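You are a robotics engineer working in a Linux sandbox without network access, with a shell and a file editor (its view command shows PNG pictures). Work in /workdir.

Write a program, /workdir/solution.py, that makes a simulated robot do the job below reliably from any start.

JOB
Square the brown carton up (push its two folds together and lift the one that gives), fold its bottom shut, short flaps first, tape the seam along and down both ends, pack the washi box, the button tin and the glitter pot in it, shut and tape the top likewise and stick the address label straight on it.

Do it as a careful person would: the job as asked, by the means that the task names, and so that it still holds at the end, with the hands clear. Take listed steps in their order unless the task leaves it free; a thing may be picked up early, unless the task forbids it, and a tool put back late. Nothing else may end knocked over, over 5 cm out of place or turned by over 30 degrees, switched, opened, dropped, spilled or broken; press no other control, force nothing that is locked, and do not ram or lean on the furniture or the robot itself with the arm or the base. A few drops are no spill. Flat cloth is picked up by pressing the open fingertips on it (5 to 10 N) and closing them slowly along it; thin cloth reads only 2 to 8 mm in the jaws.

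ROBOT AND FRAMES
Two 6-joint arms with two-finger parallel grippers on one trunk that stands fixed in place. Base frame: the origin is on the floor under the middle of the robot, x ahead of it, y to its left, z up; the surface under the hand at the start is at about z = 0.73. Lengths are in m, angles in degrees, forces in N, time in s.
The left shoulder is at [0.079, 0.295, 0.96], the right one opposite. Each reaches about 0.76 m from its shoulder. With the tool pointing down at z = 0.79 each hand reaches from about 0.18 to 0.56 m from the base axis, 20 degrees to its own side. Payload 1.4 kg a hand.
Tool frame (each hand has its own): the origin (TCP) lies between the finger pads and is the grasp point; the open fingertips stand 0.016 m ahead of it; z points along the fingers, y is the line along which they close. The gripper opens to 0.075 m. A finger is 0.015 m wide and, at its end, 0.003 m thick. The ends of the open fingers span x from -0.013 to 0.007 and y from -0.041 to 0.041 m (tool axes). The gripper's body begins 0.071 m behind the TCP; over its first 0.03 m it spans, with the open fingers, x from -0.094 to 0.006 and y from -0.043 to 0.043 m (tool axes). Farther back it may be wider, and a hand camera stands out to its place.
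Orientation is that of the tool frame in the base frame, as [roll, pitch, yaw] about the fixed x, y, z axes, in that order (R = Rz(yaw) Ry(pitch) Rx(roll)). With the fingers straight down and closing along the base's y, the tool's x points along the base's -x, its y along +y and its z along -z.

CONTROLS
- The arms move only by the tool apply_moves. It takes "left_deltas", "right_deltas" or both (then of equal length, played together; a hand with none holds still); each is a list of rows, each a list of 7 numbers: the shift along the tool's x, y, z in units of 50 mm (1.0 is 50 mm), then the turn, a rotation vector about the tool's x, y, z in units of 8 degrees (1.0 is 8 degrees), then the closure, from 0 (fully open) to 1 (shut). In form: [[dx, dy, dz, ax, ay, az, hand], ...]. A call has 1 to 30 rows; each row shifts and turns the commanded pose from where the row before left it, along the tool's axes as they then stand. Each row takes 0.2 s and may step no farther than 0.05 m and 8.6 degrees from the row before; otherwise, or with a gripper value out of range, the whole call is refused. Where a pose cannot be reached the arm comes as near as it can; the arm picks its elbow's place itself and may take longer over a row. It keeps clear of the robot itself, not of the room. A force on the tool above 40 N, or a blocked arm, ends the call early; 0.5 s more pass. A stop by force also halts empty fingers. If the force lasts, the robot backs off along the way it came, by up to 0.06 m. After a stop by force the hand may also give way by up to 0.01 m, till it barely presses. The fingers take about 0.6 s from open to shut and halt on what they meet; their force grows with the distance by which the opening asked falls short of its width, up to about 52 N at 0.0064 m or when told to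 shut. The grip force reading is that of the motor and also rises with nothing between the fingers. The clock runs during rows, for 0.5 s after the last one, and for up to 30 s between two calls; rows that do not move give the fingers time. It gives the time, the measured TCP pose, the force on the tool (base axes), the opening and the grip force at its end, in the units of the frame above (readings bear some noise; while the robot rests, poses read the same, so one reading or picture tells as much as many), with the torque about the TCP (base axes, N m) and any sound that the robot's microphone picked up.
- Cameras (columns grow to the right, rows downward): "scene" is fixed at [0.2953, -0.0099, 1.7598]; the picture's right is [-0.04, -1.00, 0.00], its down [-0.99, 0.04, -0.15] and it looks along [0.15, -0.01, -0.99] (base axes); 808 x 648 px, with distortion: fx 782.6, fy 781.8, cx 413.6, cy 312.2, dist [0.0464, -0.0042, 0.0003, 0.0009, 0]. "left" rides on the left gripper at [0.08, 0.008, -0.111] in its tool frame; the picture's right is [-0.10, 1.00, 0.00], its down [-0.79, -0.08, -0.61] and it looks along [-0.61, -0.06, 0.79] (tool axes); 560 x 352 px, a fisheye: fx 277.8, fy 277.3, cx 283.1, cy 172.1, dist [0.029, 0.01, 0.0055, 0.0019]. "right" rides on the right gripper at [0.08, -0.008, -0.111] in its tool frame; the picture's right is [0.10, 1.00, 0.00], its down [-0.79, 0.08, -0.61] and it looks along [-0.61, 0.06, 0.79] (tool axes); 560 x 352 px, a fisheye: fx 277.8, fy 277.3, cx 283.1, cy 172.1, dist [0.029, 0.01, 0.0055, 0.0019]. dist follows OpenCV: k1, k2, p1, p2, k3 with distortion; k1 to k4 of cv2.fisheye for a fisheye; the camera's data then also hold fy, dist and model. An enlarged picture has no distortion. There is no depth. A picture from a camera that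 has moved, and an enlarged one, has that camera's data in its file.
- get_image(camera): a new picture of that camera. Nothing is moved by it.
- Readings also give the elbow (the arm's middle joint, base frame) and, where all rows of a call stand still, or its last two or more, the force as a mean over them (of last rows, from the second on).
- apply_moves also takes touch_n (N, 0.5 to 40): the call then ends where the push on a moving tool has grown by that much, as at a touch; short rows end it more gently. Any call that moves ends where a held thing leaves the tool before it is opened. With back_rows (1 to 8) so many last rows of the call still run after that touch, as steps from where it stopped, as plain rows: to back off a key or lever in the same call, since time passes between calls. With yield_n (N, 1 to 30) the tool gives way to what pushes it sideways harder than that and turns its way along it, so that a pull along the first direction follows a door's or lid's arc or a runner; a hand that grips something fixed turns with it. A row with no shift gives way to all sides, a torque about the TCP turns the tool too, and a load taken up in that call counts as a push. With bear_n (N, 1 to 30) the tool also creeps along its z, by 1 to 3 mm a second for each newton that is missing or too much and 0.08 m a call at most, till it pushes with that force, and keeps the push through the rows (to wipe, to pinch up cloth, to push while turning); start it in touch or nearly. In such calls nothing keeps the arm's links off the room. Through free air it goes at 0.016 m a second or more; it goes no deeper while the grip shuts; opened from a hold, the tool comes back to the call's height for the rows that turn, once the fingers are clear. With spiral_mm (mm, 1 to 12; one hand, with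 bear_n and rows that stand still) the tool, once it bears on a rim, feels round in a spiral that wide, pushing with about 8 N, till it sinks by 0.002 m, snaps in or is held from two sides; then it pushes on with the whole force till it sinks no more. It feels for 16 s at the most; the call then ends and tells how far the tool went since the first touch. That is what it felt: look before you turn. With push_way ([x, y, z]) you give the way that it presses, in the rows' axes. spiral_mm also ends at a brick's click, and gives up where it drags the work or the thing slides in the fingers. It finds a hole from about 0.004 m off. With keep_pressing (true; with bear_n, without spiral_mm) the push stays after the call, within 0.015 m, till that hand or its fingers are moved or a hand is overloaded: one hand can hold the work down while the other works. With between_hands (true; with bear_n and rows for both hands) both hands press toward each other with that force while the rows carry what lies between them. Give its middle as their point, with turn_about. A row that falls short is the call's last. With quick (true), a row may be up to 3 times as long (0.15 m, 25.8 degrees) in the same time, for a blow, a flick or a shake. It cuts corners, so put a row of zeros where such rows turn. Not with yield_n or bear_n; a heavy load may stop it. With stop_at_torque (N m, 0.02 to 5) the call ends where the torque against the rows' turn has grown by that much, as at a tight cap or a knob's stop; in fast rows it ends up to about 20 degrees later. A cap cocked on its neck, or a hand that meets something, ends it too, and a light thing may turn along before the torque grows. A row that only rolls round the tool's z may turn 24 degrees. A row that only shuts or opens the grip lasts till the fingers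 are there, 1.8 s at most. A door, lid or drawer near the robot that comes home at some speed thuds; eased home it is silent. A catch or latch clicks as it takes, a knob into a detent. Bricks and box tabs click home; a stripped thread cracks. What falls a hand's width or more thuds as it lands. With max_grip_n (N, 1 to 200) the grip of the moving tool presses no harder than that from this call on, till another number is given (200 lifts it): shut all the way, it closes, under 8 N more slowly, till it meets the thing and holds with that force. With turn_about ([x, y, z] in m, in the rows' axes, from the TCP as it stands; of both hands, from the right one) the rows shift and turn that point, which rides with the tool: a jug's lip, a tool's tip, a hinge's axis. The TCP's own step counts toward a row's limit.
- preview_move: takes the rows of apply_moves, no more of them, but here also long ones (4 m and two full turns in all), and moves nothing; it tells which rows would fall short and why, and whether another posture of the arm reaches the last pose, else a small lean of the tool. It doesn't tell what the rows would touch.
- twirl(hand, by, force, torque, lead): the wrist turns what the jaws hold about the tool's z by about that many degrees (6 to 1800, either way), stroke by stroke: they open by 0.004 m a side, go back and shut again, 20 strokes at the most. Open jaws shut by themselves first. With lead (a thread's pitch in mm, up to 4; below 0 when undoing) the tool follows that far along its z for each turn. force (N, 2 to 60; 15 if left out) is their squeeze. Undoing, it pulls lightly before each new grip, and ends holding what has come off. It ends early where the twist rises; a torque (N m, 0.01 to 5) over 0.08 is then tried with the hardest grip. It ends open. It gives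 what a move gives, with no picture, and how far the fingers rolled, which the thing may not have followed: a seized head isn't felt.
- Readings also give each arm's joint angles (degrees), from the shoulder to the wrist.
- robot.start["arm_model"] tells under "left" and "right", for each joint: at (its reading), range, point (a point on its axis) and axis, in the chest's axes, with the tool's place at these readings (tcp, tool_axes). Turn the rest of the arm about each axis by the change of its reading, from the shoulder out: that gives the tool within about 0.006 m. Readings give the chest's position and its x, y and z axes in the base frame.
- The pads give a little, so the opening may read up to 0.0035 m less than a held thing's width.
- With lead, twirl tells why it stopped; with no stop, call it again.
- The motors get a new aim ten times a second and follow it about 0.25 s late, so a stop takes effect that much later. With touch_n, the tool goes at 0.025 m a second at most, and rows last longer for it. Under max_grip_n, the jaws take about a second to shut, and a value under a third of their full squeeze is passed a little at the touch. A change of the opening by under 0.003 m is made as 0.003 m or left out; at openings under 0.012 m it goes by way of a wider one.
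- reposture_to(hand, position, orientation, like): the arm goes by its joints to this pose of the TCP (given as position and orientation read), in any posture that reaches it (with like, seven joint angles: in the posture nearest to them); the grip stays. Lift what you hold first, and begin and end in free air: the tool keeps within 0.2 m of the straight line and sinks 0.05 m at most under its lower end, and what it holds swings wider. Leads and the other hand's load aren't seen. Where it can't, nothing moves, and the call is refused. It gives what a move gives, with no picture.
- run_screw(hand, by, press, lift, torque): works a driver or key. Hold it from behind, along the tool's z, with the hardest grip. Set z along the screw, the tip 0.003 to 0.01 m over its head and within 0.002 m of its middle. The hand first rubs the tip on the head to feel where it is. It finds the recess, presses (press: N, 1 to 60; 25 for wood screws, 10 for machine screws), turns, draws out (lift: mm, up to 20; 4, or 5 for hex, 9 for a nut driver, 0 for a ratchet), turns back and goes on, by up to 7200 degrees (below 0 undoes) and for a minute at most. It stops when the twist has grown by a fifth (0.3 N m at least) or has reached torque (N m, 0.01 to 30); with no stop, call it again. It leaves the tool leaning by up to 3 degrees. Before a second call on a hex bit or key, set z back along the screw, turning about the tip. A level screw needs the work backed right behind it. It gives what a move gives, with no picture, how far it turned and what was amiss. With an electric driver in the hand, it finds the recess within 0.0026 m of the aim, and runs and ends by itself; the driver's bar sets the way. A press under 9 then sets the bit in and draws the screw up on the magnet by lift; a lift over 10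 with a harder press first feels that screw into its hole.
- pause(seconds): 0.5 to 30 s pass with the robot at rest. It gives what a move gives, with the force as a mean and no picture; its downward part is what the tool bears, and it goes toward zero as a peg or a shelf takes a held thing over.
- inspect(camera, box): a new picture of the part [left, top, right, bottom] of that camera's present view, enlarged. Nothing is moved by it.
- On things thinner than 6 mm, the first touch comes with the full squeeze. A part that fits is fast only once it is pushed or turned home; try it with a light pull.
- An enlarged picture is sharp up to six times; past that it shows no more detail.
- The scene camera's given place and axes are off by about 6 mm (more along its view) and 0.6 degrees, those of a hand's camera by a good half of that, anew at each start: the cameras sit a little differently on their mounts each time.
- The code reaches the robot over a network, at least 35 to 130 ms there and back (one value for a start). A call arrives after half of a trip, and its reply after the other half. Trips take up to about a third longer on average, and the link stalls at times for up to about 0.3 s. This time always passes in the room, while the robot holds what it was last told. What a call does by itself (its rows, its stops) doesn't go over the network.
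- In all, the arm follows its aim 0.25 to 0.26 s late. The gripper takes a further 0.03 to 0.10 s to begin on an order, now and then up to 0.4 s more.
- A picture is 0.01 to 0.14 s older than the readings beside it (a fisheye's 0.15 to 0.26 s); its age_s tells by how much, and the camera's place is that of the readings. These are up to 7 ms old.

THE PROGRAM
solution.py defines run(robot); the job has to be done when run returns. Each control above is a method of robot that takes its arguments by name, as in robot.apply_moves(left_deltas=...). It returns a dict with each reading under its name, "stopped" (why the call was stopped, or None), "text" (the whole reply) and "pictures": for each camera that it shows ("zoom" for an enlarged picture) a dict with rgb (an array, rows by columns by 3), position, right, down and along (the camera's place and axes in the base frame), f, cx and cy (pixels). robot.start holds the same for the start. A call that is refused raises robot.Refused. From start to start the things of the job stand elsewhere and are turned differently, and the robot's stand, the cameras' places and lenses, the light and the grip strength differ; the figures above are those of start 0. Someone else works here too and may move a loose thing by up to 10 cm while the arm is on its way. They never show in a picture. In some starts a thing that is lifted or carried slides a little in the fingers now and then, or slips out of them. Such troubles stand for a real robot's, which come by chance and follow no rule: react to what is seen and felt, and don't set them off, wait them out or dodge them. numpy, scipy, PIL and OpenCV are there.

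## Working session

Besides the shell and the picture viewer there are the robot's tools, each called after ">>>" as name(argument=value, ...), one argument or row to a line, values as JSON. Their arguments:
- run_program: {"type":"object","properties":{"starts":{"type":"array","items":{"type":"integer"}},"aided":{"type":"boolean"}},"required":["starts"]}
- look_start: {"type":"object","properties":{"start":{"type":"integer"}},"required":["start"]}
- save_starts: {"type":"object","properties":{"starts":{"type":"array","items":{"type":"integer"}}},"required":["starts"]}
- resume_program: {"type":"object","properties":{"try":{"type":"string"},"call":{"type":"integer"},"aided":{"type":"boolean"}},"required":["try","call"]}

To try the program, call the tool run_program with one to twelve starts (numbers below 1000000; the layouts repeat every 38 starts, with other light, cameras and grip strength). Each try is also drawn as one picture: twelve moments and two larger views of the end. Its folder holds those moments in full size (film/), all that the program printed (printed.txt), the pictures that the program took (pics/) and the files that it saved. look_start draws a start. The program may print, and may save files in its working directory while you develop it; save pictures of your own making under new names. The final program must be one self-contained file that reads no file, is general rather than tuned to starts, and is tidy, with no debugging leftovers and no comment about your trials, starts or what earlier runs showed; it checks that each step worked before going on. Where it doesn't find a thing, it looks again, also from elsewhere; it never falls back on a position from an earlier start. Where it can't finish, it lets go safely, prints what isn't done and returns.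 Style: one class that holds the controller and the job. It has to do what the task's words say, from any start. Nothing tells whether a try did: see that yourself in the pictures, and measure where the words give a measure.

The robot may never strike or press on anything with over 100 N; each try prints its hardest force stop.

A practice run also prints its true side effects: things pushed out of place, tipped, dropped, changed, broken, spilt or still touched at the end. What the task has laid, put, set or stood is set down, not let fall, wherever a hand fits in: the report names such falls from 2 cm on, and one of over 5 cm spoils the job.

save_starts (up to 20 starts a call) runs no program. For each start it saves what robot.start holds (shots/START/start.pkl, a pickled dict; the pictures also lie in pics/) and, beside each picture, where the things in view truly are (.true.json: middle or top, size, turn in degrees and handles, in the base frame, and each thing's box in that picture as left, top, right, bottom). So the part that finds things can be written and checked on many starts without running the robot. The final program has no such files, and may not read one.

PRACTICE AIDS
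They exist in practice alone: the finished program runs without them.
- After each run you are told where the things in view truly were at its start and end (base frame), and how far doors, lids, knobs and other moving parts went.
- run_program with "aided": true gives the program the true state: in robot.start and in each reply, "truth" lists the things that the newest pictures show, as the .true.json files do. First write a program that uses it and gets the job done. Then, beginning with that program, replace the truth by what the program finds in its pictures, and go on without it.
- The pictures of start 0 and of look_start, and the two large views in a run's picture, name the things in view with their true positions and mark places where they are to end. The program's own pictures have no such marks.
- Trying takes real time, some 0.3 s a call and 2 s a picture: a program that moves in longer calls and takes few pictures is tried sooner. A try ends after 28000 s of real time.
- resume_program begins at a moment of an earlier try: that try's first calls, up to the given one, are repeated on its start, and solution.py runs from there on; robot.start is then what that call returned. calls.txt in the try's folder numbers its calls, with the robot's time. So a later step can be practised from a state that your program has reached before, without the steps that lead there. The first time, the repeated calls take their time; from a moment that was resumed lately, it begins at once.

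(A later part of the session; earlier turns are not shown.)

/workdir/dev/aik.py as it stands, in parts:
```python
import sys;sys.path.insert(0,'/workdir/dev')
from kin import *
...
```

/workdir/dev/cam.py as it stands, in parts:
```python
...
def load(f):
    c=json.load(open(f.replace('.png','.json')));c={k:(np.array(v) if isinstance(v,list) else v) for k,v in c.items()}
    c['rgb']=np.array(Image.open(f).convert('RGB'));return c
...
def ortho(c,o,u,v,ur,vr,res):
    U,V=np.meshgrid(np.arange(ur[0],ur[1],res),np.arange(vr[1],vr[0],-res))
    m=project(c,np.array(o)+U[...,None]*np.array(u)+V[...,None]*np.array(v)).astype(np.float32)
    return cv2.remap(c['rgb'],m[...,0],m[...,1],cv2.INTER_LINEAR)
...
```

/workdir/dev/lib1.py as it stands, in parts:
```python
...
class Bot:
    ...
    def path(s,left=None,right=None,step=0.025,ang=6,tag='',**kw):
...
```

View /workdir/tmp/m.png

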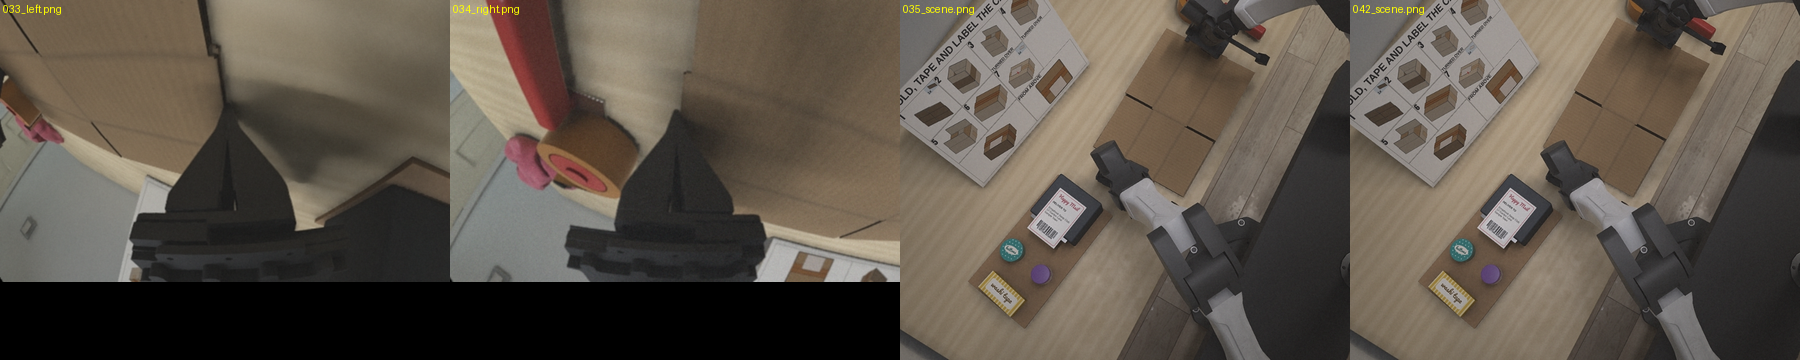

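```bash
cd /workdir; cat dev/kin.py; cat dev/lib1.py; cat dev/mk.sh dev/lg; ls runs
```

```text
import numpy as np
from scipy.spatial.transform import Rotation as Rot
np.set_printoptions(precision=4,suppress=True,linewidth=200)
X,Y,Z=np.eye(3)
def unit(v):
    v=np.asarray(v,float); return v/np.linalg.norm(v)
def rot(axis,deg):
    a=np.radians(deg);x,y,z=unit(axis);K=np.array([[0,-z,y],[z,0,-x],[-y,x,0]])
    return np.eye(3)+np.sin(a)*K+(1-np.cos(a))*K@K
def rpy(o): return Rot.from_euler('xyz',o,degrees=True).as_matrix()
def rotvec(R): return Rot.from_matrix(R).as_rotvec(degrees=True)
DOWN=np.diag([-1.,1,-1])
def frame(z,x=None,y=None):
    z=unit(z)
    if x is not None:
        x=unit(x-z*np.dot(x,z));y=np.cross(z,x)
    else:
        y=unit(y-z*np.dot(y,z));x=np.cross(y,z)
    return np.column_stack([x,y,z])
class Arm:
    def __init__(s,model,chest=(0,0,0.96)):
        k=[0,1,3,4,5,6]
        s.q0=np.array(model['at'])[k];s.lim=np.array(model['range'])[k]
        s.pt=np.array(model['point'])[k]+chest;s.ax=np.array([unit(model['axis'][i]) for i in k])
        s.tcp=np.array(model['tcp'])+chest
        u,_,v=np.linalg.svd(np.array(model['tool_axes']).T);s.R0=u@v
    def fk(s,q,full=False):
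        R=np.eye(3);t=np.zeros(3);P=[];A=[]
        for i in range(6):
            P.append(R@s.pt[i]+t);A.append(R@s.ax[i])
            Q=rot(s.ax[i],q[i]-s.q0[i]);t=t+R@(s.pt[i]-Q@s.pt[i]);R=R@Q
        if full: return R@s.tcp+t,R@s.R0,np.array(P),np.array(A)
        return R@s.tcp+t,R@s.R0
    def ik(s,p,R,q=None,it=40):
        q=(s.q0 if q is None else np.array(q,float)).copy()
        for _ in range(it):
            p1,R1,P,A=s.fk(q,True)
            e=np.r_[p-p1,0.2*np.radians(rotvec(R@R1.T))]
            if np.linalg.norm(e)<2e-4: break
            J=np.vstack([np.cross(A,p1-P).T,0.2*A.T])
            d=np.degrees(J.T@np.linalg.solve(J@J.T+1e-4*np.eye(6),e))
            d*=min(1,25/max(1e-9,abs(d).max()))
            q=np.clip(q+d,s.lim[:,0],s.lim[:,1])
        return q,np.linalg.norm(e)
    def margin(s,q): return np.minimum(q-s.lim[:,0],s.lim[:,1]-q).min()
LIM=np.array([[-148,173],[-88,118],[2,175],[-88,88],[2,178],[-118,118]],float)
def joints(hand,p,R):
    """Joint angles for a tool pose, and the stretch of the arm (over 1: out of reach)."""
    m=1 if hand=='right' else -1
    w=p-0.1664*R[:,2]-0.044*R[:,0]-[0.06,-0.3*m,0.96]
    az=np.arctan2(w[1],w[0]);c,s=np.cos(az),np.sin(az)
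    A=np.array([[c,s,0],[-s,c,0],[0,0,1]])@R
    pitch=np.arctan2(-A[2,2],A[0,2]);yaw=np.arcsin(np.clip(A[1,2],-1,1))
    r,h=np.hypot(w[0],w[1])-0.02-0.074*np.cos(pitch),w[2]+0.074*np.sin(pitch)
    a,b,d=0.264,0.25224,np.hypot(r,h)
    q2=np.pi/2-np.arctan2(h,r)-np.arccos(np.clip((a*a+d*d-b*b)/(2*a*d),-1,1))
    q3=np.pi-np.arccos(np.clip((a*a+b*b-d*d)/(2*a*b),-1,1))+0.24018
    up=np.array([np.sin(pitch),0,np.cos(pitch)])
    q6=np.arctan2(-up@A[:,1]*-1,-up@A[:,0])
    q=np.degrees([az*m,q2,q3,pitch-q2-q3+np.pi/2,np.pi/2-m*yaw,m*q6])
    return q,d/(a+b)
def margin(hand,p,R):
    q,st=joints(hand,np.asarray(p,float),R)
    return min(np.minimum(q-LIM[:,0],LIM[:,1]-q).min(),(1-st)*500)
import pickle, json
class Bot:
    def __init__(s,robot):
        s.robot=robot;s.r=robot.start;s.f=open('log.txt','w');s.n=0
        s.cmd={h:s.pose(h) for h in('left','right')}
        s.g={h:(0.0 if s.r[h+'_opening']>0.07 else 1.0) for h in s.cmd}
        s.truth={};s.watch=['brown carton']
        s.take(s.r)
    def log(s,*a):
        print(*a,file=s.f,flush=True)
    def take(s,r):
        if 'left_position' in r: s.r=r
        for t in r.get('truth',[]): s.truth[t['name']]=t
        return r
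    def pose(s,h): return np.array(s.r[h+'_position'],float),rpy(s.r[h+'_orientation'])
    def rows(s,h,pts):
        p,R=s.cmd[h];out=[]
        for p1,R1,g in pts:
            out.append([float(v) for v in(*(R.T@(p1-p)/0.05),*(rotvec(R.T@R1)/8),g)]);p,R=p1,R1
        return out
    def path(s,left=None,right=None,step=0.025,ang=6,tag='',**kw):
        W={h:w for h,w in(('left',left),('right',right)) if w is not None}
        pts={h:[] for h in W};cur={h:(*s.cmd[h],s.g[h]) for h in W}
        for i in range(max(len(w) for w in W.values())):
            nxt={}
            for h,w in W.items():
                t=w[min(i,len(w)-1)]
                nxt[h]=(cur[h][0] if t[0] is None else np.array(t[0],float),cur[h][1] if len(t)<2 or t[1] is None else t[1],cur[h][2] if len(t)<3 else t[2])
            n=max(1,*[int(np.ceil(max(np.linalg.norm(nxt[h][0]-cur[h][0])/step,np.linalg.norm(rotvec(cur[h][1].T@nxt[h][1]))/ang)-1e-6)) for h in W])
            for h in W:
                rv=rotvec(cur[h][1].T@nxt[h][1])
                for k in range(1,n+1):
                    pts[h].append((cur[h][0]+(nxt[h][0]-cur[h][0])*k/n,cur[h][1]@Rot.from_rotvec(rv*k/n,degrees=True).as_matrix(),nxt[h][2]))
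            cur=nxt
        for i in range(0,len(pts[h]),30):
            r=s.take(s.robot.apply_moves(**{h+'_deltas':s.rows(h,pts[h][i:i+30]) for h in W},**kw));s.n+=1
            for h in W:
                p,R,g=pts[h][i:i+30][-1];s.cmd[h]=(p,R);s.g[h]=g
                if any(k.startswith(h+' hand out') for k in r): s.cmd[h]=s.pose(h)
            if r['stopped'] or 'bear_n' in kw or 'yield_n' in kw:
                for h in W: s.cmd[h]=s.pose(h)
                if r['stopped']: break
        s.show(tag,W)
        return r
    def go(s,left=None,right=None,**kw):
        return s.path(None if left is None else [left],None if right is None else [right],**kw)
    def grip(s,h,g,**kw):
        return s.go(**{h:(None,None,g)},**kw)
    def show(s,tag='',hands=('left','right')):
        r=s.r
        for h in hands:
            p,R=s.pose(h)
            s.log(f"{s.n:3d} {r['clock']:.1f} {tag} {h[0]} ",np.round(p*1000).astype(int),'e',np.round((p-s.cmd[h][0])*1000).astype(int),np.round(rotvec(R@s.cmd[h][1].T)).astype(int),'F',np.round(r[h+'_contact_force']).astype(int),'o',r[h+'_opening'],'q',[round(v) for i,v in enumerate(r[h+'_joint angles']) if i!=2],r['stopped'] or '',*[f'{k[:16]}:{v}' for k,v in r.items() if k not in KNOWN and not k.startswith(('left_','right_','chest')) and 'allow' not in k])
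    def pic(s,cam='scene'):
        s.n+=1
        return s.take(s.robot.get_image(camera=cam))['pictures'][cam]
    def zoom(s,box,cam='scene'):
        s.n+=1
        return s.take(s.robot.inspect(camera=cam,box=[int(v) for v in box]))['pictures']['zoom']
    def zoom_at(s,p,size):
        c=SC[0];d=np.array(p)-c['position'];z=d@c['along'];u=c['cx']+c['f']*(d@c['right'])/z;v=c['cy']+c['f']*(d@c['down'])/z;w=c['f']*size/z/2
        return s.zoom([max(0,u-w),max(0,v-w*.8),min(808,u+w),min(648,v+w*.8)])
    def angles(s,tag=''):
        T=s.truth;n=lambda k:round(T.get('brown carton '+k,{}).get('now',-999))
        s.log('     ',tag,'wall',n('left wall'),'B(l,r,f,b)',[n(k+' bottom flap') for k in('left','right','front','back')],'T',[n(k+' top flap') for k in('left','right','front','back')],*[(T[k]['centre'],T[k].get('yaw'),T[k].get('tilt')) for k in s.watch if k in T])
KNOWN={'stopped','text','clock','truth','pictures','arm_model'}
SC=[]
def begin(robot):
    b=Bot(robot)
    SC.append(robot.start['pictures']['scene'] if 'scene' in robot.start.get('pictures',{}) else b.pic())
    return b
ROLLER=np.array([0.231,-0.034,0])
def grasp_R(beta,rev): return rot(Y,-beta)@(rot(Z,180) if rev else np.eye(3))@DOWN
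def gun_tool(roller,s,phi,beta,rev,ug=0.03):
    f=np.radians(phi);u=-np.cos(f)*Z-np.sin(f)*s;v=-np.cos(f)*s+np.sin(f)*Z;G=np.column_stack([u,v,np.cross(u,v)])
    return roller+G@(np.array([ug,0,0])-ROLLER),G@grasp_R(beta,rev)
def look(hand,cam,target,off=25,roll=0):
    cam=np.array(cam,float);d=unit(np.array(target)-cam)
    R=frame(d,x=-Z if abs(d[2])<0.98 else -X)@rot(Z,roll)@rot(Y,off)
    return cam-R@[0.08,0.008 if hand=='left' else -0.008,-0.111],R
def zoom_hand(b,hand,p,size):
    pp,R=b.pose(hand);m=1 if hand=='left' else -1
    d=R.T@(np.array(p)-pp)-[0.08,0.008*m,-0.111]
    x,y,z=d@[-0.1*m,1,0],d@[-0.79,-0.08*m,-0.61],d@[-0.61,-0.06*m,0.79]
    r=np.hypot(x,y);t=np.arctan2(r,z);u,v=283+278*t*x/r,172+278*t*y/r;w=278*size/np.linalg.norm(d)/2
    return b.zoom([max(0,u-w),max(0,v-w*.63),min(560,u+w),min(352,v+w*.63)],hand)
def tip(p,R,g=1): return (np.array(p,float)-0.016*R[:,2],R,g)
def shift(b,h,d,**kw): return b.go(**{h:(b.cmd[h][0]+np.array(d,float),)},**kw)
def settle(b,h,p,n=3,tol=0.001,mask=(1,1,1)):
    for i in range(n):
        e=(np.array(p)-b.pose(h)[0])*mask
        if np.linalg.norm(e)<tol: break
        shift(b,h,e,tag='settle')
def hover(b,h,gap=0.002):
    R=b.cmd[h][1]
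    shift(b,h,-0.035*Z,step=0.002,touch_n=4,tag='touch')
    p=b.pose(h)[0];b.go(**{h:(p+0.003*Z,R)})
    settle(b,h,p+gap*Z,mask=(0,0,1),tol=0.0007)
def plant(b,h,lag=0.004,n=10,d=-Z,st=0.004):
    e0=None
    for i in range(n):
        shift(b,h,st*d,tag='plant')
        e=(b.cmd[h][0]-b.pose(h)[0])@d
        e0=e if e0 is None else min(e0,e+0.001)
        if i and e-e0>lag: return True
    return False
def hover(b,h,gap=0.002):
    plant(b,h)
    p=b.pose(h)[0]+0.001*Z
    shift(b,h,(p[2]+gap+0.002-b.cmd[h][0][2])*Z)
    settle(b,h,p+gap*Z,mask=(0,0,1),tol=0.0007)
#!/bin/bash
cd /workdir; cat dev/kin.py dev/lib1.py - > solution.py; python3 -m py_compile solution.py
#!/bin/bash
cd /workdir; d=$(ls -d runs/* | sort -V | tail -1); echo $d; f=$(find $d -name log.txt); cut -c1-${2:-260} $f | tail -${1:-60}
003_start30
004_start30
005_start2
006_start33
007_start33
008_start33
009_start33
010_start15
011_start26
012_start26
013_start26
014_start26
```

```bash
cd /workdir; sed -n '/^def run/,$p' solution.py; python3 - <<'E'
import json
d=json.load(open('/workdir/shots/26/pics/000_scene.true.json'))
print(json.dumps(d)[:3000])
E
```

```text
def run(robot):
    b=begin(robot)
    c=np.array([0.465,-0.049,0.73]);C=rot(Z,-2);ey=C@Y
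    RL=C@rot(X,-10)@rot(Y,-25)@DOWN;RR=C@rot(X,3)@rot(Y,-15)@DOWN
    lf=c+0.11*ey
    b.go(left=tip(lf+0.02*ey+0.12*Z,RL),right=tip(c-0.37*ey+0.12*Z,RR))
    b.go(left=tip(lf+0.018*ey+0.012*Z,RL),right=tip(c-0.37*ey+0.012*Z,RR))
    hover(b,'left');hover(b,'right',0.004)
    shift(b,'left',-0.09*ey,step=0.008);b.angles()
    c=np.array(b.truth['brown carton']['centre']);c[2]=0.73
    lf=c+0.11*ey;hinge=c-0.11*ey+0.003*Z;rf=c-0.27*ey
    RL=C@rot(X,-30)@rot(Y,-20)@DOWN
    b.go(left=tip(lf+0.012*ey+0.012*Z,RL));plant(b,'left')
    shift(b,'right',ey*((rf-b.pose('right')[0])@ey+0.004),step=0.005);b.angles()
    for i in range(7):
        b.go(right=(b.cmd['right'][0]+ey*0.012+0.0005*Z,),left=(b.cmd['left'][0]-ey*0.004,),step=0.005);b.angles()
        if b.truth['brown carton left wall']['now']>4: break
    b.pic('left');b.pic('right');b.pic()
    for i in range(5):
        shift(b,'right',ey*0.002+0.012*Z,step=0.005);b.angles()
    b.pic()
{"time_s": 0.0, "things": [{"name": "brown carton", "centre": [0.465, -0.049, 0.732], "size": [0.22, 0.096, 0.004], "yaw": -92.0, "tilt": 0, "foot_top_z": [0.73, 0.733], "box": [375, 230, 496, 362]}, {"name": "washi box", "centre": [0.589, 0.405, 0.75], "size": [0.1, 0.046, 0.028], "yaw": 169.0, "tilt": 0, "foot_top_z": [0.736, 0.764], "box": [140, 486, 229, 571]}, {"name": "brown carton inside", "top": [0.422, -0.048, 0.813], "size": [0.208, 0.148], "yaw": -92.0}, {"name": "button tin", "centre": [0.621, 0.315, 0.752], "size": [0.052, 0.052, 0.032], "yaw": -178.0, "tilt": 0, "foot_top_z": [0.736, 0.768], "box": [179, 429, 225, 473]}, {"name": "glitter pot", "centre": [0.532, 0.327, 0.761], "size": [0.042, 0.042, 0.05], "yaw": 172.0, "tilt": 0, "foot_top_z": [0.736, 0.786], "box": [235, 475, 275, 511]}, {"name": "address label", "centre":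 [0.561, 0.205, 0.811], "size": [0.076, 0.114, 0.0], "yaw": 172.0, "tilt": 0, "foot_top_z": [0.81, 0.812], "box": [229, 338, 335, 447]}, {"name": "brown carton left bottom flap", "centre": [0.381, -0.017, 0.738], "handles": [[0.348, -0.041, 0.739]], "moves": "turns", "axis": [-0.03, -1.0, 0.03], "pivot": [0.421, -0.018, 0.738], "now": 0.0, "shut_open": [90.0, 0.0], "box": [435, 263, 537, 388]}, {"name": "brown carton front bottom flap", "centre": [0.376, -0.047, 0.732], "handles": [[0.345, -0.01, 0.732]], "moves": "turns", "axis": [0.03, 1.0, 0.0], "pivot": [0.416, -0.048, 0.732], "now": 0.0, "shut_open": [90.0, 0.0], "box": [439, 262, 540, 390]}, {"name": "brown carton back bottom flap", "centre": [0.371, -0.206, 0.741], "handles": [[0.337, -0.241, 0.741]], "moves": "turns", "axis": [-0.03, -1.0, 0.0], "pivot": [0.411, -0.208, 0.741], "now": 0.0, "shut_open": [90.0, 0.0], "box": [497, 140, 612, 278]}, {"name": "brown carton left wall", "centre": [0.466, -0.019, 0.738], "moves": "turns", "axis": [-1.0, 0.03, 0.0], "pivot": [0.463, -0.099, 0.739], "now": 2.0, "shut_open": [90.0, 0.0], "box": [377, 230, 494, 360]}, {"name": "brown carton back wall", "centre": [0.459, -0.209, 0.741], "moves": "turns", "axis": [-1.0, 0.03, 0.0], "pivot": [0.456, -0.319, 0.739], "now": 178.0, "shut_open": [90.0, 0.0], "box": [435, 106, 572, 263]}, {"name": "brown carton left top flap", "centre": [0.55, -0.022, 0.738], "handles": [[0.583, -0.023, 0.738]], "moves": "turns", "axis": [0.03, 1.0, -0.03], "pivot": [0.51, -0.021, 0.738], "now": 0.0, "shut_open": [90.0, 0.0], "box": [328, 204, 437, 324]}, {"name": "brown carton front top flap", "centre": [0.553, -0.052, 0.732], "handles": [[0.586, -0.053, 0.732]], "moves": "turns", "axis": [-0.03, -1.0, 0.0], "pivot": [0.513, -0.051, 0.732], "now": 0.0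, "shut_open": [90.0, 0.0], "box": [327, 201, 436, 323]}, {"name": "brown carton back top flap", "centre": [0.548, -0.212, 0.741], "handles": [[0.58, -0.213, 0.741]], "moves": "turns", "axis": [0.03, 1.0, 0.0], "pivot": [0.508, -0.211, 0.741], "now": 0.0, "shut_open": [90.0, 0.0], "box": [387, 83, 512, 227]}, {"name": "label feeder", "centre": [
```

View /workdir/start0/pics/000_scene.png

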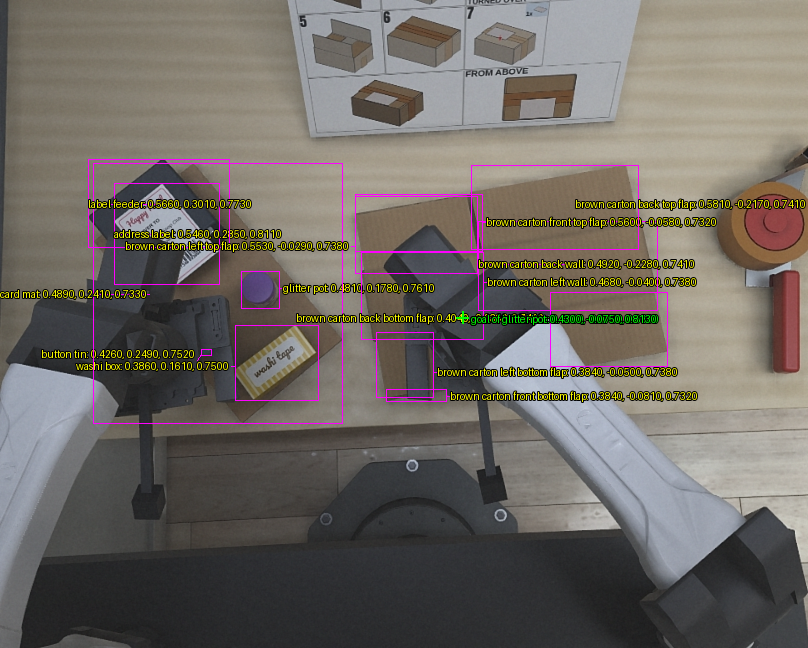

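```bash
cd /workdir; dev/lg 50 200; cat dev/cam.py dev/mont.py
```

```text
runs/014_start26
  4 7.8 plant l  [461  82 750] e [-2  0  2] [ 0  1 -1] F [-2  0  2] o 0.0 q [27, 43, 103, 8, 92, 26] 
  5 8.6 plant l  [461  81 748] e [-2  0  4] [ 0  0 -1] F [-1  0  9] o 0.0 q [27, 43, 104, 7, 92, 26] 
  6 9.3 plant l  [461  82 746] e [-2  0  6] [ 0  1 -1] F [-7  4 16] o 0.0 q [27, 43, 104, 7, 92, 26] 
  7 10.1 plant l  [460  81 745] e [-2 -1  9] [ 0  1 -1] F [-10   5  25] o 0.0 q [27, 44, 103, 7, 91, 26] 
  8 10.9  l  [461  81 749] e [-2 -1 -1] [ 0  1 -1] F [ 4 -2  1] o 0.0 q [27, 43, 103, 7, 91, 26] 
  9 11.6 plant r  [ 446 -421  755] e [-1 -1  2] [ 0  0 -1] F [-1  0  1] o 0.0 q [-18, 41, 102, 24, 83, -15] 
 10 12.4 plant r  [ 447 -420  752] e [-1 -1  3] [ 0  0 -1] F [0 2 3] o 0.0 q [-18, 42, 102, 23, 83, -15] 
 11 13.2 plant r  [ 447 -420  748] e [-1 -1  2] [ 0  0 -1] F [1 0 2] o 0.0 q [-18, 42, 102, 22, 83, -15] 
 12 14.0 plant r  [ 447 -420  744] e [-1  0  3] [0 0 0] F [0 0 4] o 0.0 q [-18, 43, 102, 22, 83, -15] 
 13 14.8 plant r  [ 446 -420  743] e [-1  0  6] [0 0 0] F [-4  2 13] o 0.0 q [-18, 43, 102, 22, 83, -15] 
 14 15.6  r  [ 448 -420  748] e [ 0  0 -2] [0 0 0] F [ 1  0 -1] o 0.0 q [-18, 42, 102, 22, 83, -15] 
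 15 18.5  l  [460  -9 752] e [ 0 -1  2] [ 0  0 -1] F [-5  4  3] o 0.0 q [37, 50, 88, 15, 96, 35] 
       wall 2 B(l,r,f,b) [0, -999, 0, 0] T [0, -999, 0, 0] ([0.463, -0.118, 0.732], -91.0, 0)
 16 19.9  l  [460  16 750] e [-2  4 -5] [2 0 1] F [ 4 -1 -3] o 0.0 q [28, 48, 99, 2, 75, 36] 
 17 20.7 plant l  [461  12 751] e [-1  1  0] [1 0 0] F [-3  1  2] o 0.0 q [28, 48, 99, 1, 74, 36] 
 18 21.4 plant l  [461  13 748] e [-1  1  1] [1 0 0] F [0 1 3] o 0.0 q [28, 48, 99, 1, 74, 36] 
 19 22.2 plant l  [461  12 747] e [-1  1  4] [0 0 0] F [-4  4  9] o 0.0 q [27, 49, 99, 0, 74, 36] 
 20 24.4  r  [ 446 -384  748] e [-3 -1 -2] [0 0 1] F [ 6 -2 -2] o 0.0 q [-14, 41, 105, 21, 84, -11] 
       wall 2 B(l,r,f,b) [0, -999, 0, 0] T [0, -999, 0, 0] ([0.463, -0.114, 0.732], -91.0, 0)
 21 25.5  l  [460  11 746] e [-2  3  3] [0 1 0] F [-7 10 12] o 0.0 q [28, 49, 99, 1, 74, 36] 
 21 25.5  r  [ 447 -373  749] e [-3 -2 -2] [0 1 1] F [ 4 -2 -2] o 0.0 q [-12, 40, 105, 21, 85, -10] 
       wall 2 B(l,r,f,b) [0, -999, 0, 0] T [0, -999, 0, 0] ([0.464, -0.103, 0.732], -92.0, 0)
 22 26.7  l  [460  10 746] e [-2  6  3] [1 1 0] F [-7 13 16] o 0.0 q [28, 49, 98, 2, 74, 36] 
 22 26.7  r  [ 448 -371  750] e [ -2 -12  -2] [-3  0  1] F [ 4 -6 -3] o 0.0 q [-10, 40, 106, 20, 88, -9] 
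       wall 2 B(l,r,f,b) [0, -999, 0, 0] T [0, -999, 0, 0] ([0.465, -0.102, 0.732], -91.0, 0)
 23 27.8  l  [460   9 746] e [-2 10  3] [2 1 0] F [-7 15 19] o 0.0 q [28, 49, 98, 3, 75, 36] 
 23 27.8  r  [ 449 -370  751] e [ -2 -22  -1] [-6  1  1] F [  4 -10  -2] o 0.0 q [-9, 40, 106, 19, 91, -8] 
       wall 2 B(l,r,f,b) [0, -999, 0, 0] T [0, -999, 0, 0] ([0.465, -0.102, 0.733], -91.0, 0)
 24 29.0  l  [459   8 746] e [-2 13  3] [2 1 0] F [-5 18 24] o 0.0 q [28, 49, 97, 4, 76, 36] 
 24 29.0  r  [ 450 -368  753] e [ -1 -33   0] [-9  0  1] F [  3 -14  -2] o 0.0 q [-7, 39, 107, 19, 94, -8] 
       wall 2 B(l,r,f,b) [0, -999, 0, 0] T [0, -999, 0, 0] ([0.465, -0.102, 0.733], -91.0, 1)
 25 30.2  l  [459   8 745] e [-3 16  2] [3 1 0] F [-7 21 25] o 0.0 q [29, 50, 96, 5, 76, 36] 
 25 30.2  r  [ 450 -366  754] e [ -1 -43   1] [-12   1   1] F [  3 -18  -2] o 0.0 q [-6, 39, 107, 18, 97, -7] 
       wall 2 B(l,r,f,b) [0, -999, 0, 0] T [0, -999, 0, 0] ([0.465, -0.102, 0.734], -91.0, 1)
 26 31.4  l  [459   7 746] e [-3 19  3] [4 2 0] F [-8 23 28] o 0.0 q [29, 50, 96, 6, 77, 36] 
 26 31.4  r  [ 450 -365  757] e [ -2 -54   4] [-15   0   1] F [  4 -21  -1] o 0.0 q [-4, 39, 107, 18, 100, -6] 
       wall 2 B(l,r,f,b) [0, -999, 0, 0] T [0, -999, 0, 0] ([0.465, -0.102, 0.735], -91.0, 1)
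 27 32.7  l  [461   9 748] e [0 0 0] [0 0 0] F [2 6 8] o 0.0 q [29, 50, 95, 7, 78, 36] stopped in row 3 (left hand): the force on the tool passed its limit at 40 N (the readings are from after the sto
 27 32.7  r  [ 450 -370  760] e [0 0 0] [0 0 0] F [ 0 -3  0] o 0.0 q [-4, 39, 107, 18, 104, -6] stopped in row 3 (left hand): the force on the tool passed its limit at 40 N (the readings are from afte
       wall 6 B(l,r,f,b) [0, -999, 0, 0] T [0, -999, 0, 0] ([0.465, -0.103, 0.732], -91.0, 0)
 31 34.1  r  [ 450 -369  769] e [ 0 -2 -3] [0 0 0] F [ 0 -4 -4] o 0.0 q [-3, 37, 107, 20, 104, -6]  stops so far:1, the hardest at 40 N
       wall 6 B(l,r,f,b) [0, -999, 0, 0] T [0, -999, 0, 0] ([0.465, -0.103, 0.734], -91.0, 1)
 32 35.4  r  [ 450 -368  781] e [ 0 -2 -3] [0 0 0] F [ 0 -4 -3] o 0.0 q [-3, 36, 107, 22, 105, -6]  stops so far:1, the hardest at 40 N
       wall 6 B(l,r,f,b) [0, -999, 0, 0] T [0, -999, 0, 0] ([0.465, -0.102, 0.738], -91.0, 3)
 33 36.5  r  [ 450 -366  793] e [ 1 -3 -3] [0 0 1] F [ 0 -5 -4] o 0.0 q [-3, 34, 106, 24, 105, -6]  stops so far:1, the hardest at 40 N
       wall 6 B(l,r,f,b) [0, -999, 0, 0] T [0, -999, 0, 0] ([0.465, -0.102, 0.742], -91.0, 5)
 34 37.7  r  [ 450 -365  805] e [ 0 -3 -3] [0 0 1] F [ 0 -3 -3] o 0.0 q [-3, 33, 105, 27, 105, -6]  stops so far:1, the hardest at 40 N
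       wall 6 B(l,r,f,b) [0, -999, 0, 0] T [0, -999, 0, 0] ([0.465, -0.102, 0.745], -91.0, 7)
 35 38.9  r  [ 450 -363  817] e [ 1 -3 -3] [0 0 1] F [ 0 -3 -2] o 0.0 q [-2, 31, 104, 29, 105, -6]  stops so far:1, the hardest at 40 N
       wall 6 B(l,r,f,b) [0, -999, 0, 0] T [0, -999, 0, 0] ([0.465, -0.101, 0.749], -91.0, 9)
import json,numpy as np,cv2
from PIL import Image
def load(f):
    c=json.load(open(f.replace('.png','.json')));c={k:(np.array(v) if isinstance(v,list) else v) for k,v in c.items()}
    c['rgb']=np.array(Image.open(f).convert('RGB'));return c
def project(c,P):
    d=np.asarray(P,float)-c['position'];x,y,z=d@c['right'],d@c['down'],d@c['along']
    k=c.get('dist')
    if c.get('model')=='fisheye':
        r=np.hypot(x,y)+1e-12;t=np.arctan2(r,z);s=t*(1+k[0]*t**2+k[1]*t**4+k[2]*t**6+k[3]*t**8)/r;a,b=x*s,y*s
    else:
        a,b=x/z,y/z
        if k is not None:
            r=a*a+b*b;s=1+k[0]*r+k[1]*r*r+k[4]*r**3
            a,b=a*s+2*k[2]*a*b+k[3]*(r+2*a*a),b*s+k[2]*(r+2*b*b)+2*k[3]*a*b
    return np.stack([c['cx']+c['f']*a,c['cy']+c.get('fy',c['f'])*b],-1)
def ortho(c,o,u,v,ur,vr,res):
    U,V=np.meshgrid(np.arange(ur[0],ur[1],res),np.arange(vr[1],vr[0],-res))
    m=project(c,np.array(o)+U[...,None]*np.array(u)+V[...,None]*np.array(v)).astype(np.float32)
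    return cv2.remap(c['rgb'],m[...,0],m[...,1],cv2.INTER_LINEAR)
def grid(im,ur,vr,res,g=0.02):
    im=im.copy()
    for u in np.arange(np.ceil(ur[0]/g)*g,ur[1],g):
        x=int(round((u-ur[0])/res));im[:,x]=im[:,x]//2+[0,120,120];cv2.putText(im,f'{u*1000:.0f}',(x+1,10),0,0.35,(0,0,255))
    for v in np.arange(np.ceil(vr[0]/g)*g+1e-6,vr[1],g):
        y=min(im.shape[0]-1,int(round((vr[1]-v)/res)));im[y]=im[y]//2+[0,120,120];cv2.putText(im,f'{v*1000:.0f}',(0,y-1),0,0.35,(0,0,255))
    return im
import sys,glob,os
from PIL import Image, ImageDraw
# usage: mont.py run pattern [cols] [width]
def last(): return sorted(glob.glob('/workdir/runs/*'),key=lambda p:int(os.path.basename(p).split('_')[0]))[-1]
run=sys.argv[1]
run=last() if run=='L' else glob.glob(f'/workdir/runs/{int(run):03d}_*')[0]
fs=[]
for p in sys.argv[2].split(','): fs+=sorted(glob.glob(f'{run}/{p}'))
cols=int(sys.argv[3]) if len(sys.argv)>3 else 2
w=int(sys.argv[4]) if len(sys.argv)>4 else 700
if len(sys.argv)>5: fs=eval('fs['+sys.argv[5]+']')
ims=[Image.open(f).convert('RGB') for f in fs]
ims=[i.resize((w,int(i.height*w/i.width)),Image.LANCZOS) for i in ims]
rows=[ims[i:i+cols] for i in range(0,len(ims),cols)]
H=sum(max(i.height for i in r) for r in rows)
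W=Image.new('RGB',(w*cols,H));y=0;k=0
for r in rows:
    for j,i in enumerate(r):
        W.paste(i,(j*w,y));ImageDraw.Draw(W).text((j*w+3,y+3),os.path.basename(fs[k]),fill=(255,255,0));k+=1
    y+=max(i.height for i in r)
W.save('/workdir/tmp/m.png');print(run,len(fs),W.size)
```

```bash
cd /workdir; ls tmp; ls runs/003_start30/pics runs/004_start30/pics runs/005_start2/pics
```

```text
m.png
m0.png
m1.png
s1.py
tab.py
runs/003_start30/pics:
000_left.json
000_left.png
000_right.json
000_right.png
000_scene.json
000_scene.png

runs/004_start30/pics:
000_left.json
000_left.png
000_right.json
000_right.png
000_scene.json
000_scene.png
001_zoom.json
001_zoom.png
002_zoom.json
002_zoom.png
003_zoom.json
003_zoom.png
004_zoom.json
004_zoom.png

runs/005_start2/pics:
000_left.json
000_left.png
000_right.json
000_right.png
000_scene.json
000_scene.png
021_right.json
021_right.png
022_zoom.json
022_zoom.png
024_zoom.json
024_zoom.png
025_zoom.json
025_zoom.png
026_zoom.json
026_zoom.png
```

```bash
cd /workdir; python3 dev/mont.py 4 'pics/00*zoom.png' 2 700; cp tmp/m.png tmp/m0.png; python3 dev/mont.py 5 'pics/02*.png' 3 500
```

```text
/workdir/runs/004_start30 4 (1400, 1122)
/workdir/runs/005_start2 5 (1500, 900)
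```

View /workdir/tmp/m0.png

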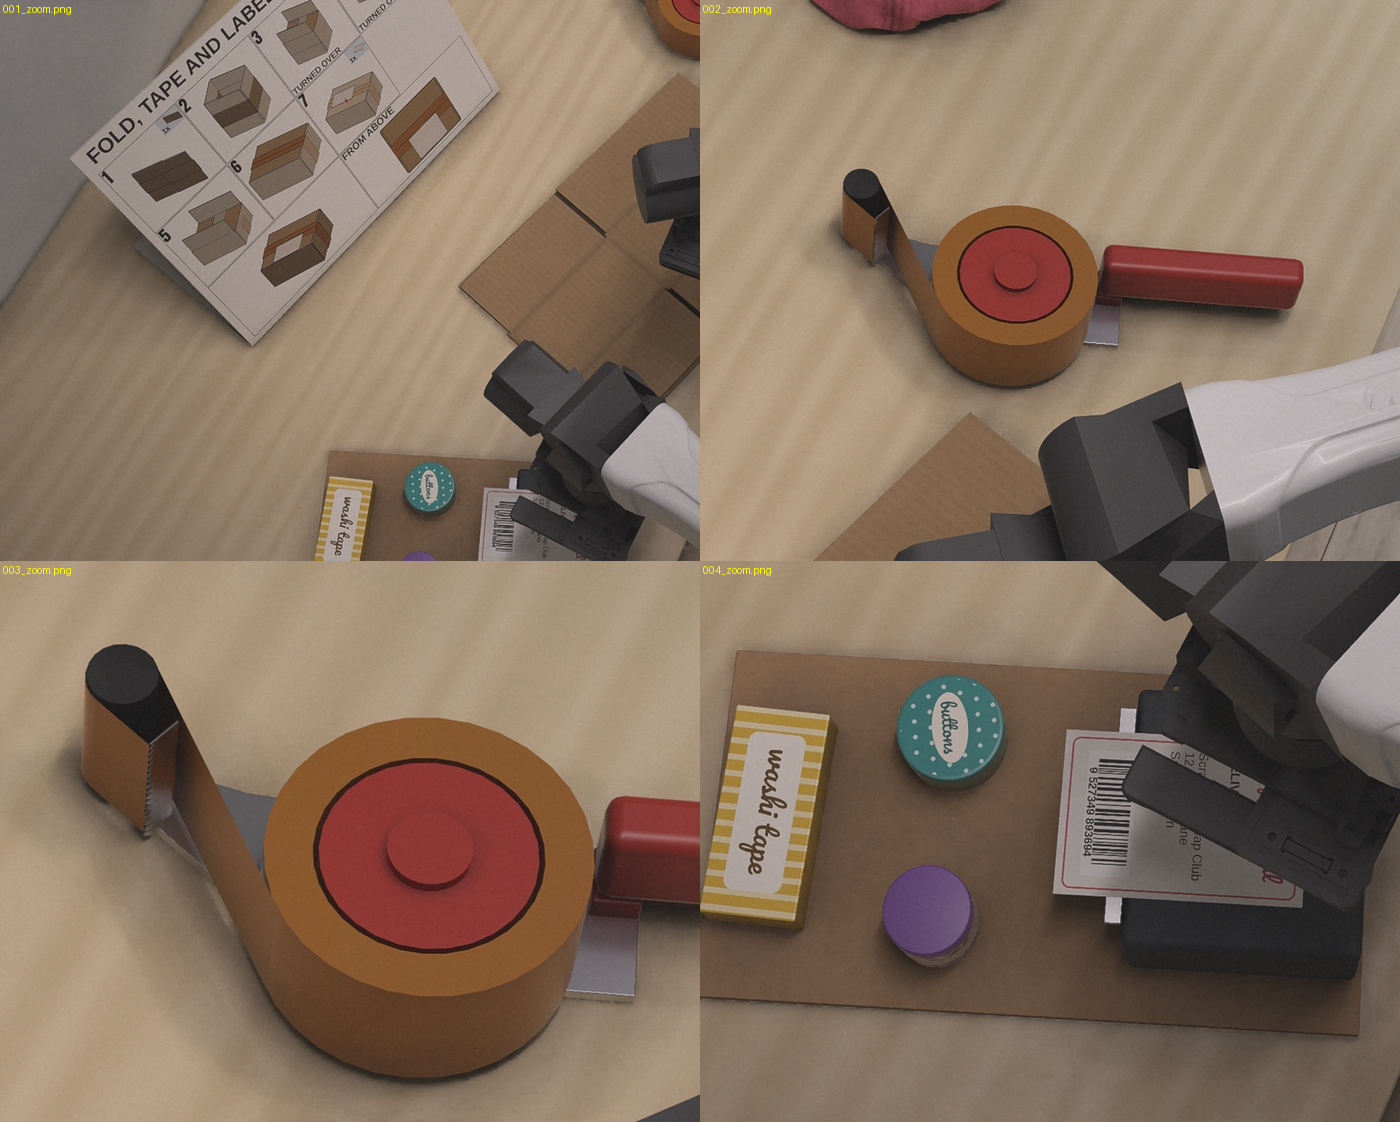

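```bash
cd /workdir; cat > dev/lay.py <<'E'
import json,glob,numpy as np,cv2,pickle,sys
sys.path.insert(0,'/workdir/dev')
from cam import *
ims=[]
for s in range(38):
    c=load(f'/workdir/shots/{s}/pics/000_scene.png')
    T={}
    for k in('scene','left','right'):
        for t in json.load(open(f'/workdir/shots/{s}/pics/000_{k}.true.json'))['things']: T[t['name']]=t
    res=0.005
    im=ortho(c,[0,0,0.745],[0,-1,0],[1,0,0],(-0.45,0.8),(0.15,0.85),res)
    im=np.clip(im*(140/np.median(im[im.sum(2)>0])),0,255).astype(np.uint8)
    px=lambda p:(int((-p[1]+0.45)/res),int((0.85-p[0])/res))
    def rect(c,yaw,u,v,col):
        a=np.radians(yaw);e=np.array([np.cos(a),np.sin(a)]);f=np.array([-e[1],e[0]])
        cv2.polylines(im,[np.array([px(np.array(c[:2])+e*i+f*j) for i,j in((u[0],v[0]),(u[1],v[0]),(u[1],v[1]),(u[0],v[1]))])],True,col)
    for n,t in T.items():
        if n=='brown carton': rect(t['centre'],t['yaw'],(-0.11,0.27),(-0.128,0.128),(0,255,0))
        elif n in('washi box','button tin','glitter pot','label feeder','red tape gun'): rect(t['centre'],t['yaw'],(-t['size'][0]/2,t['size'][0]/2),(-t['size'][1]/2,t['size'][1]/2),(0,0,255))
    cv2.putText(im,str(s),(2,12),0,0.45,(255,255,0));ims.append(im)
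ims+=[ims[0]*0]*4
Image.fromarray(np.vstack([np.hstack(ims[i:i+6]) for i in range(0,42,6)])).save('/workdir/tmp/m.png')
E
python3 dev/lay.py
```

```text
(no output)
```

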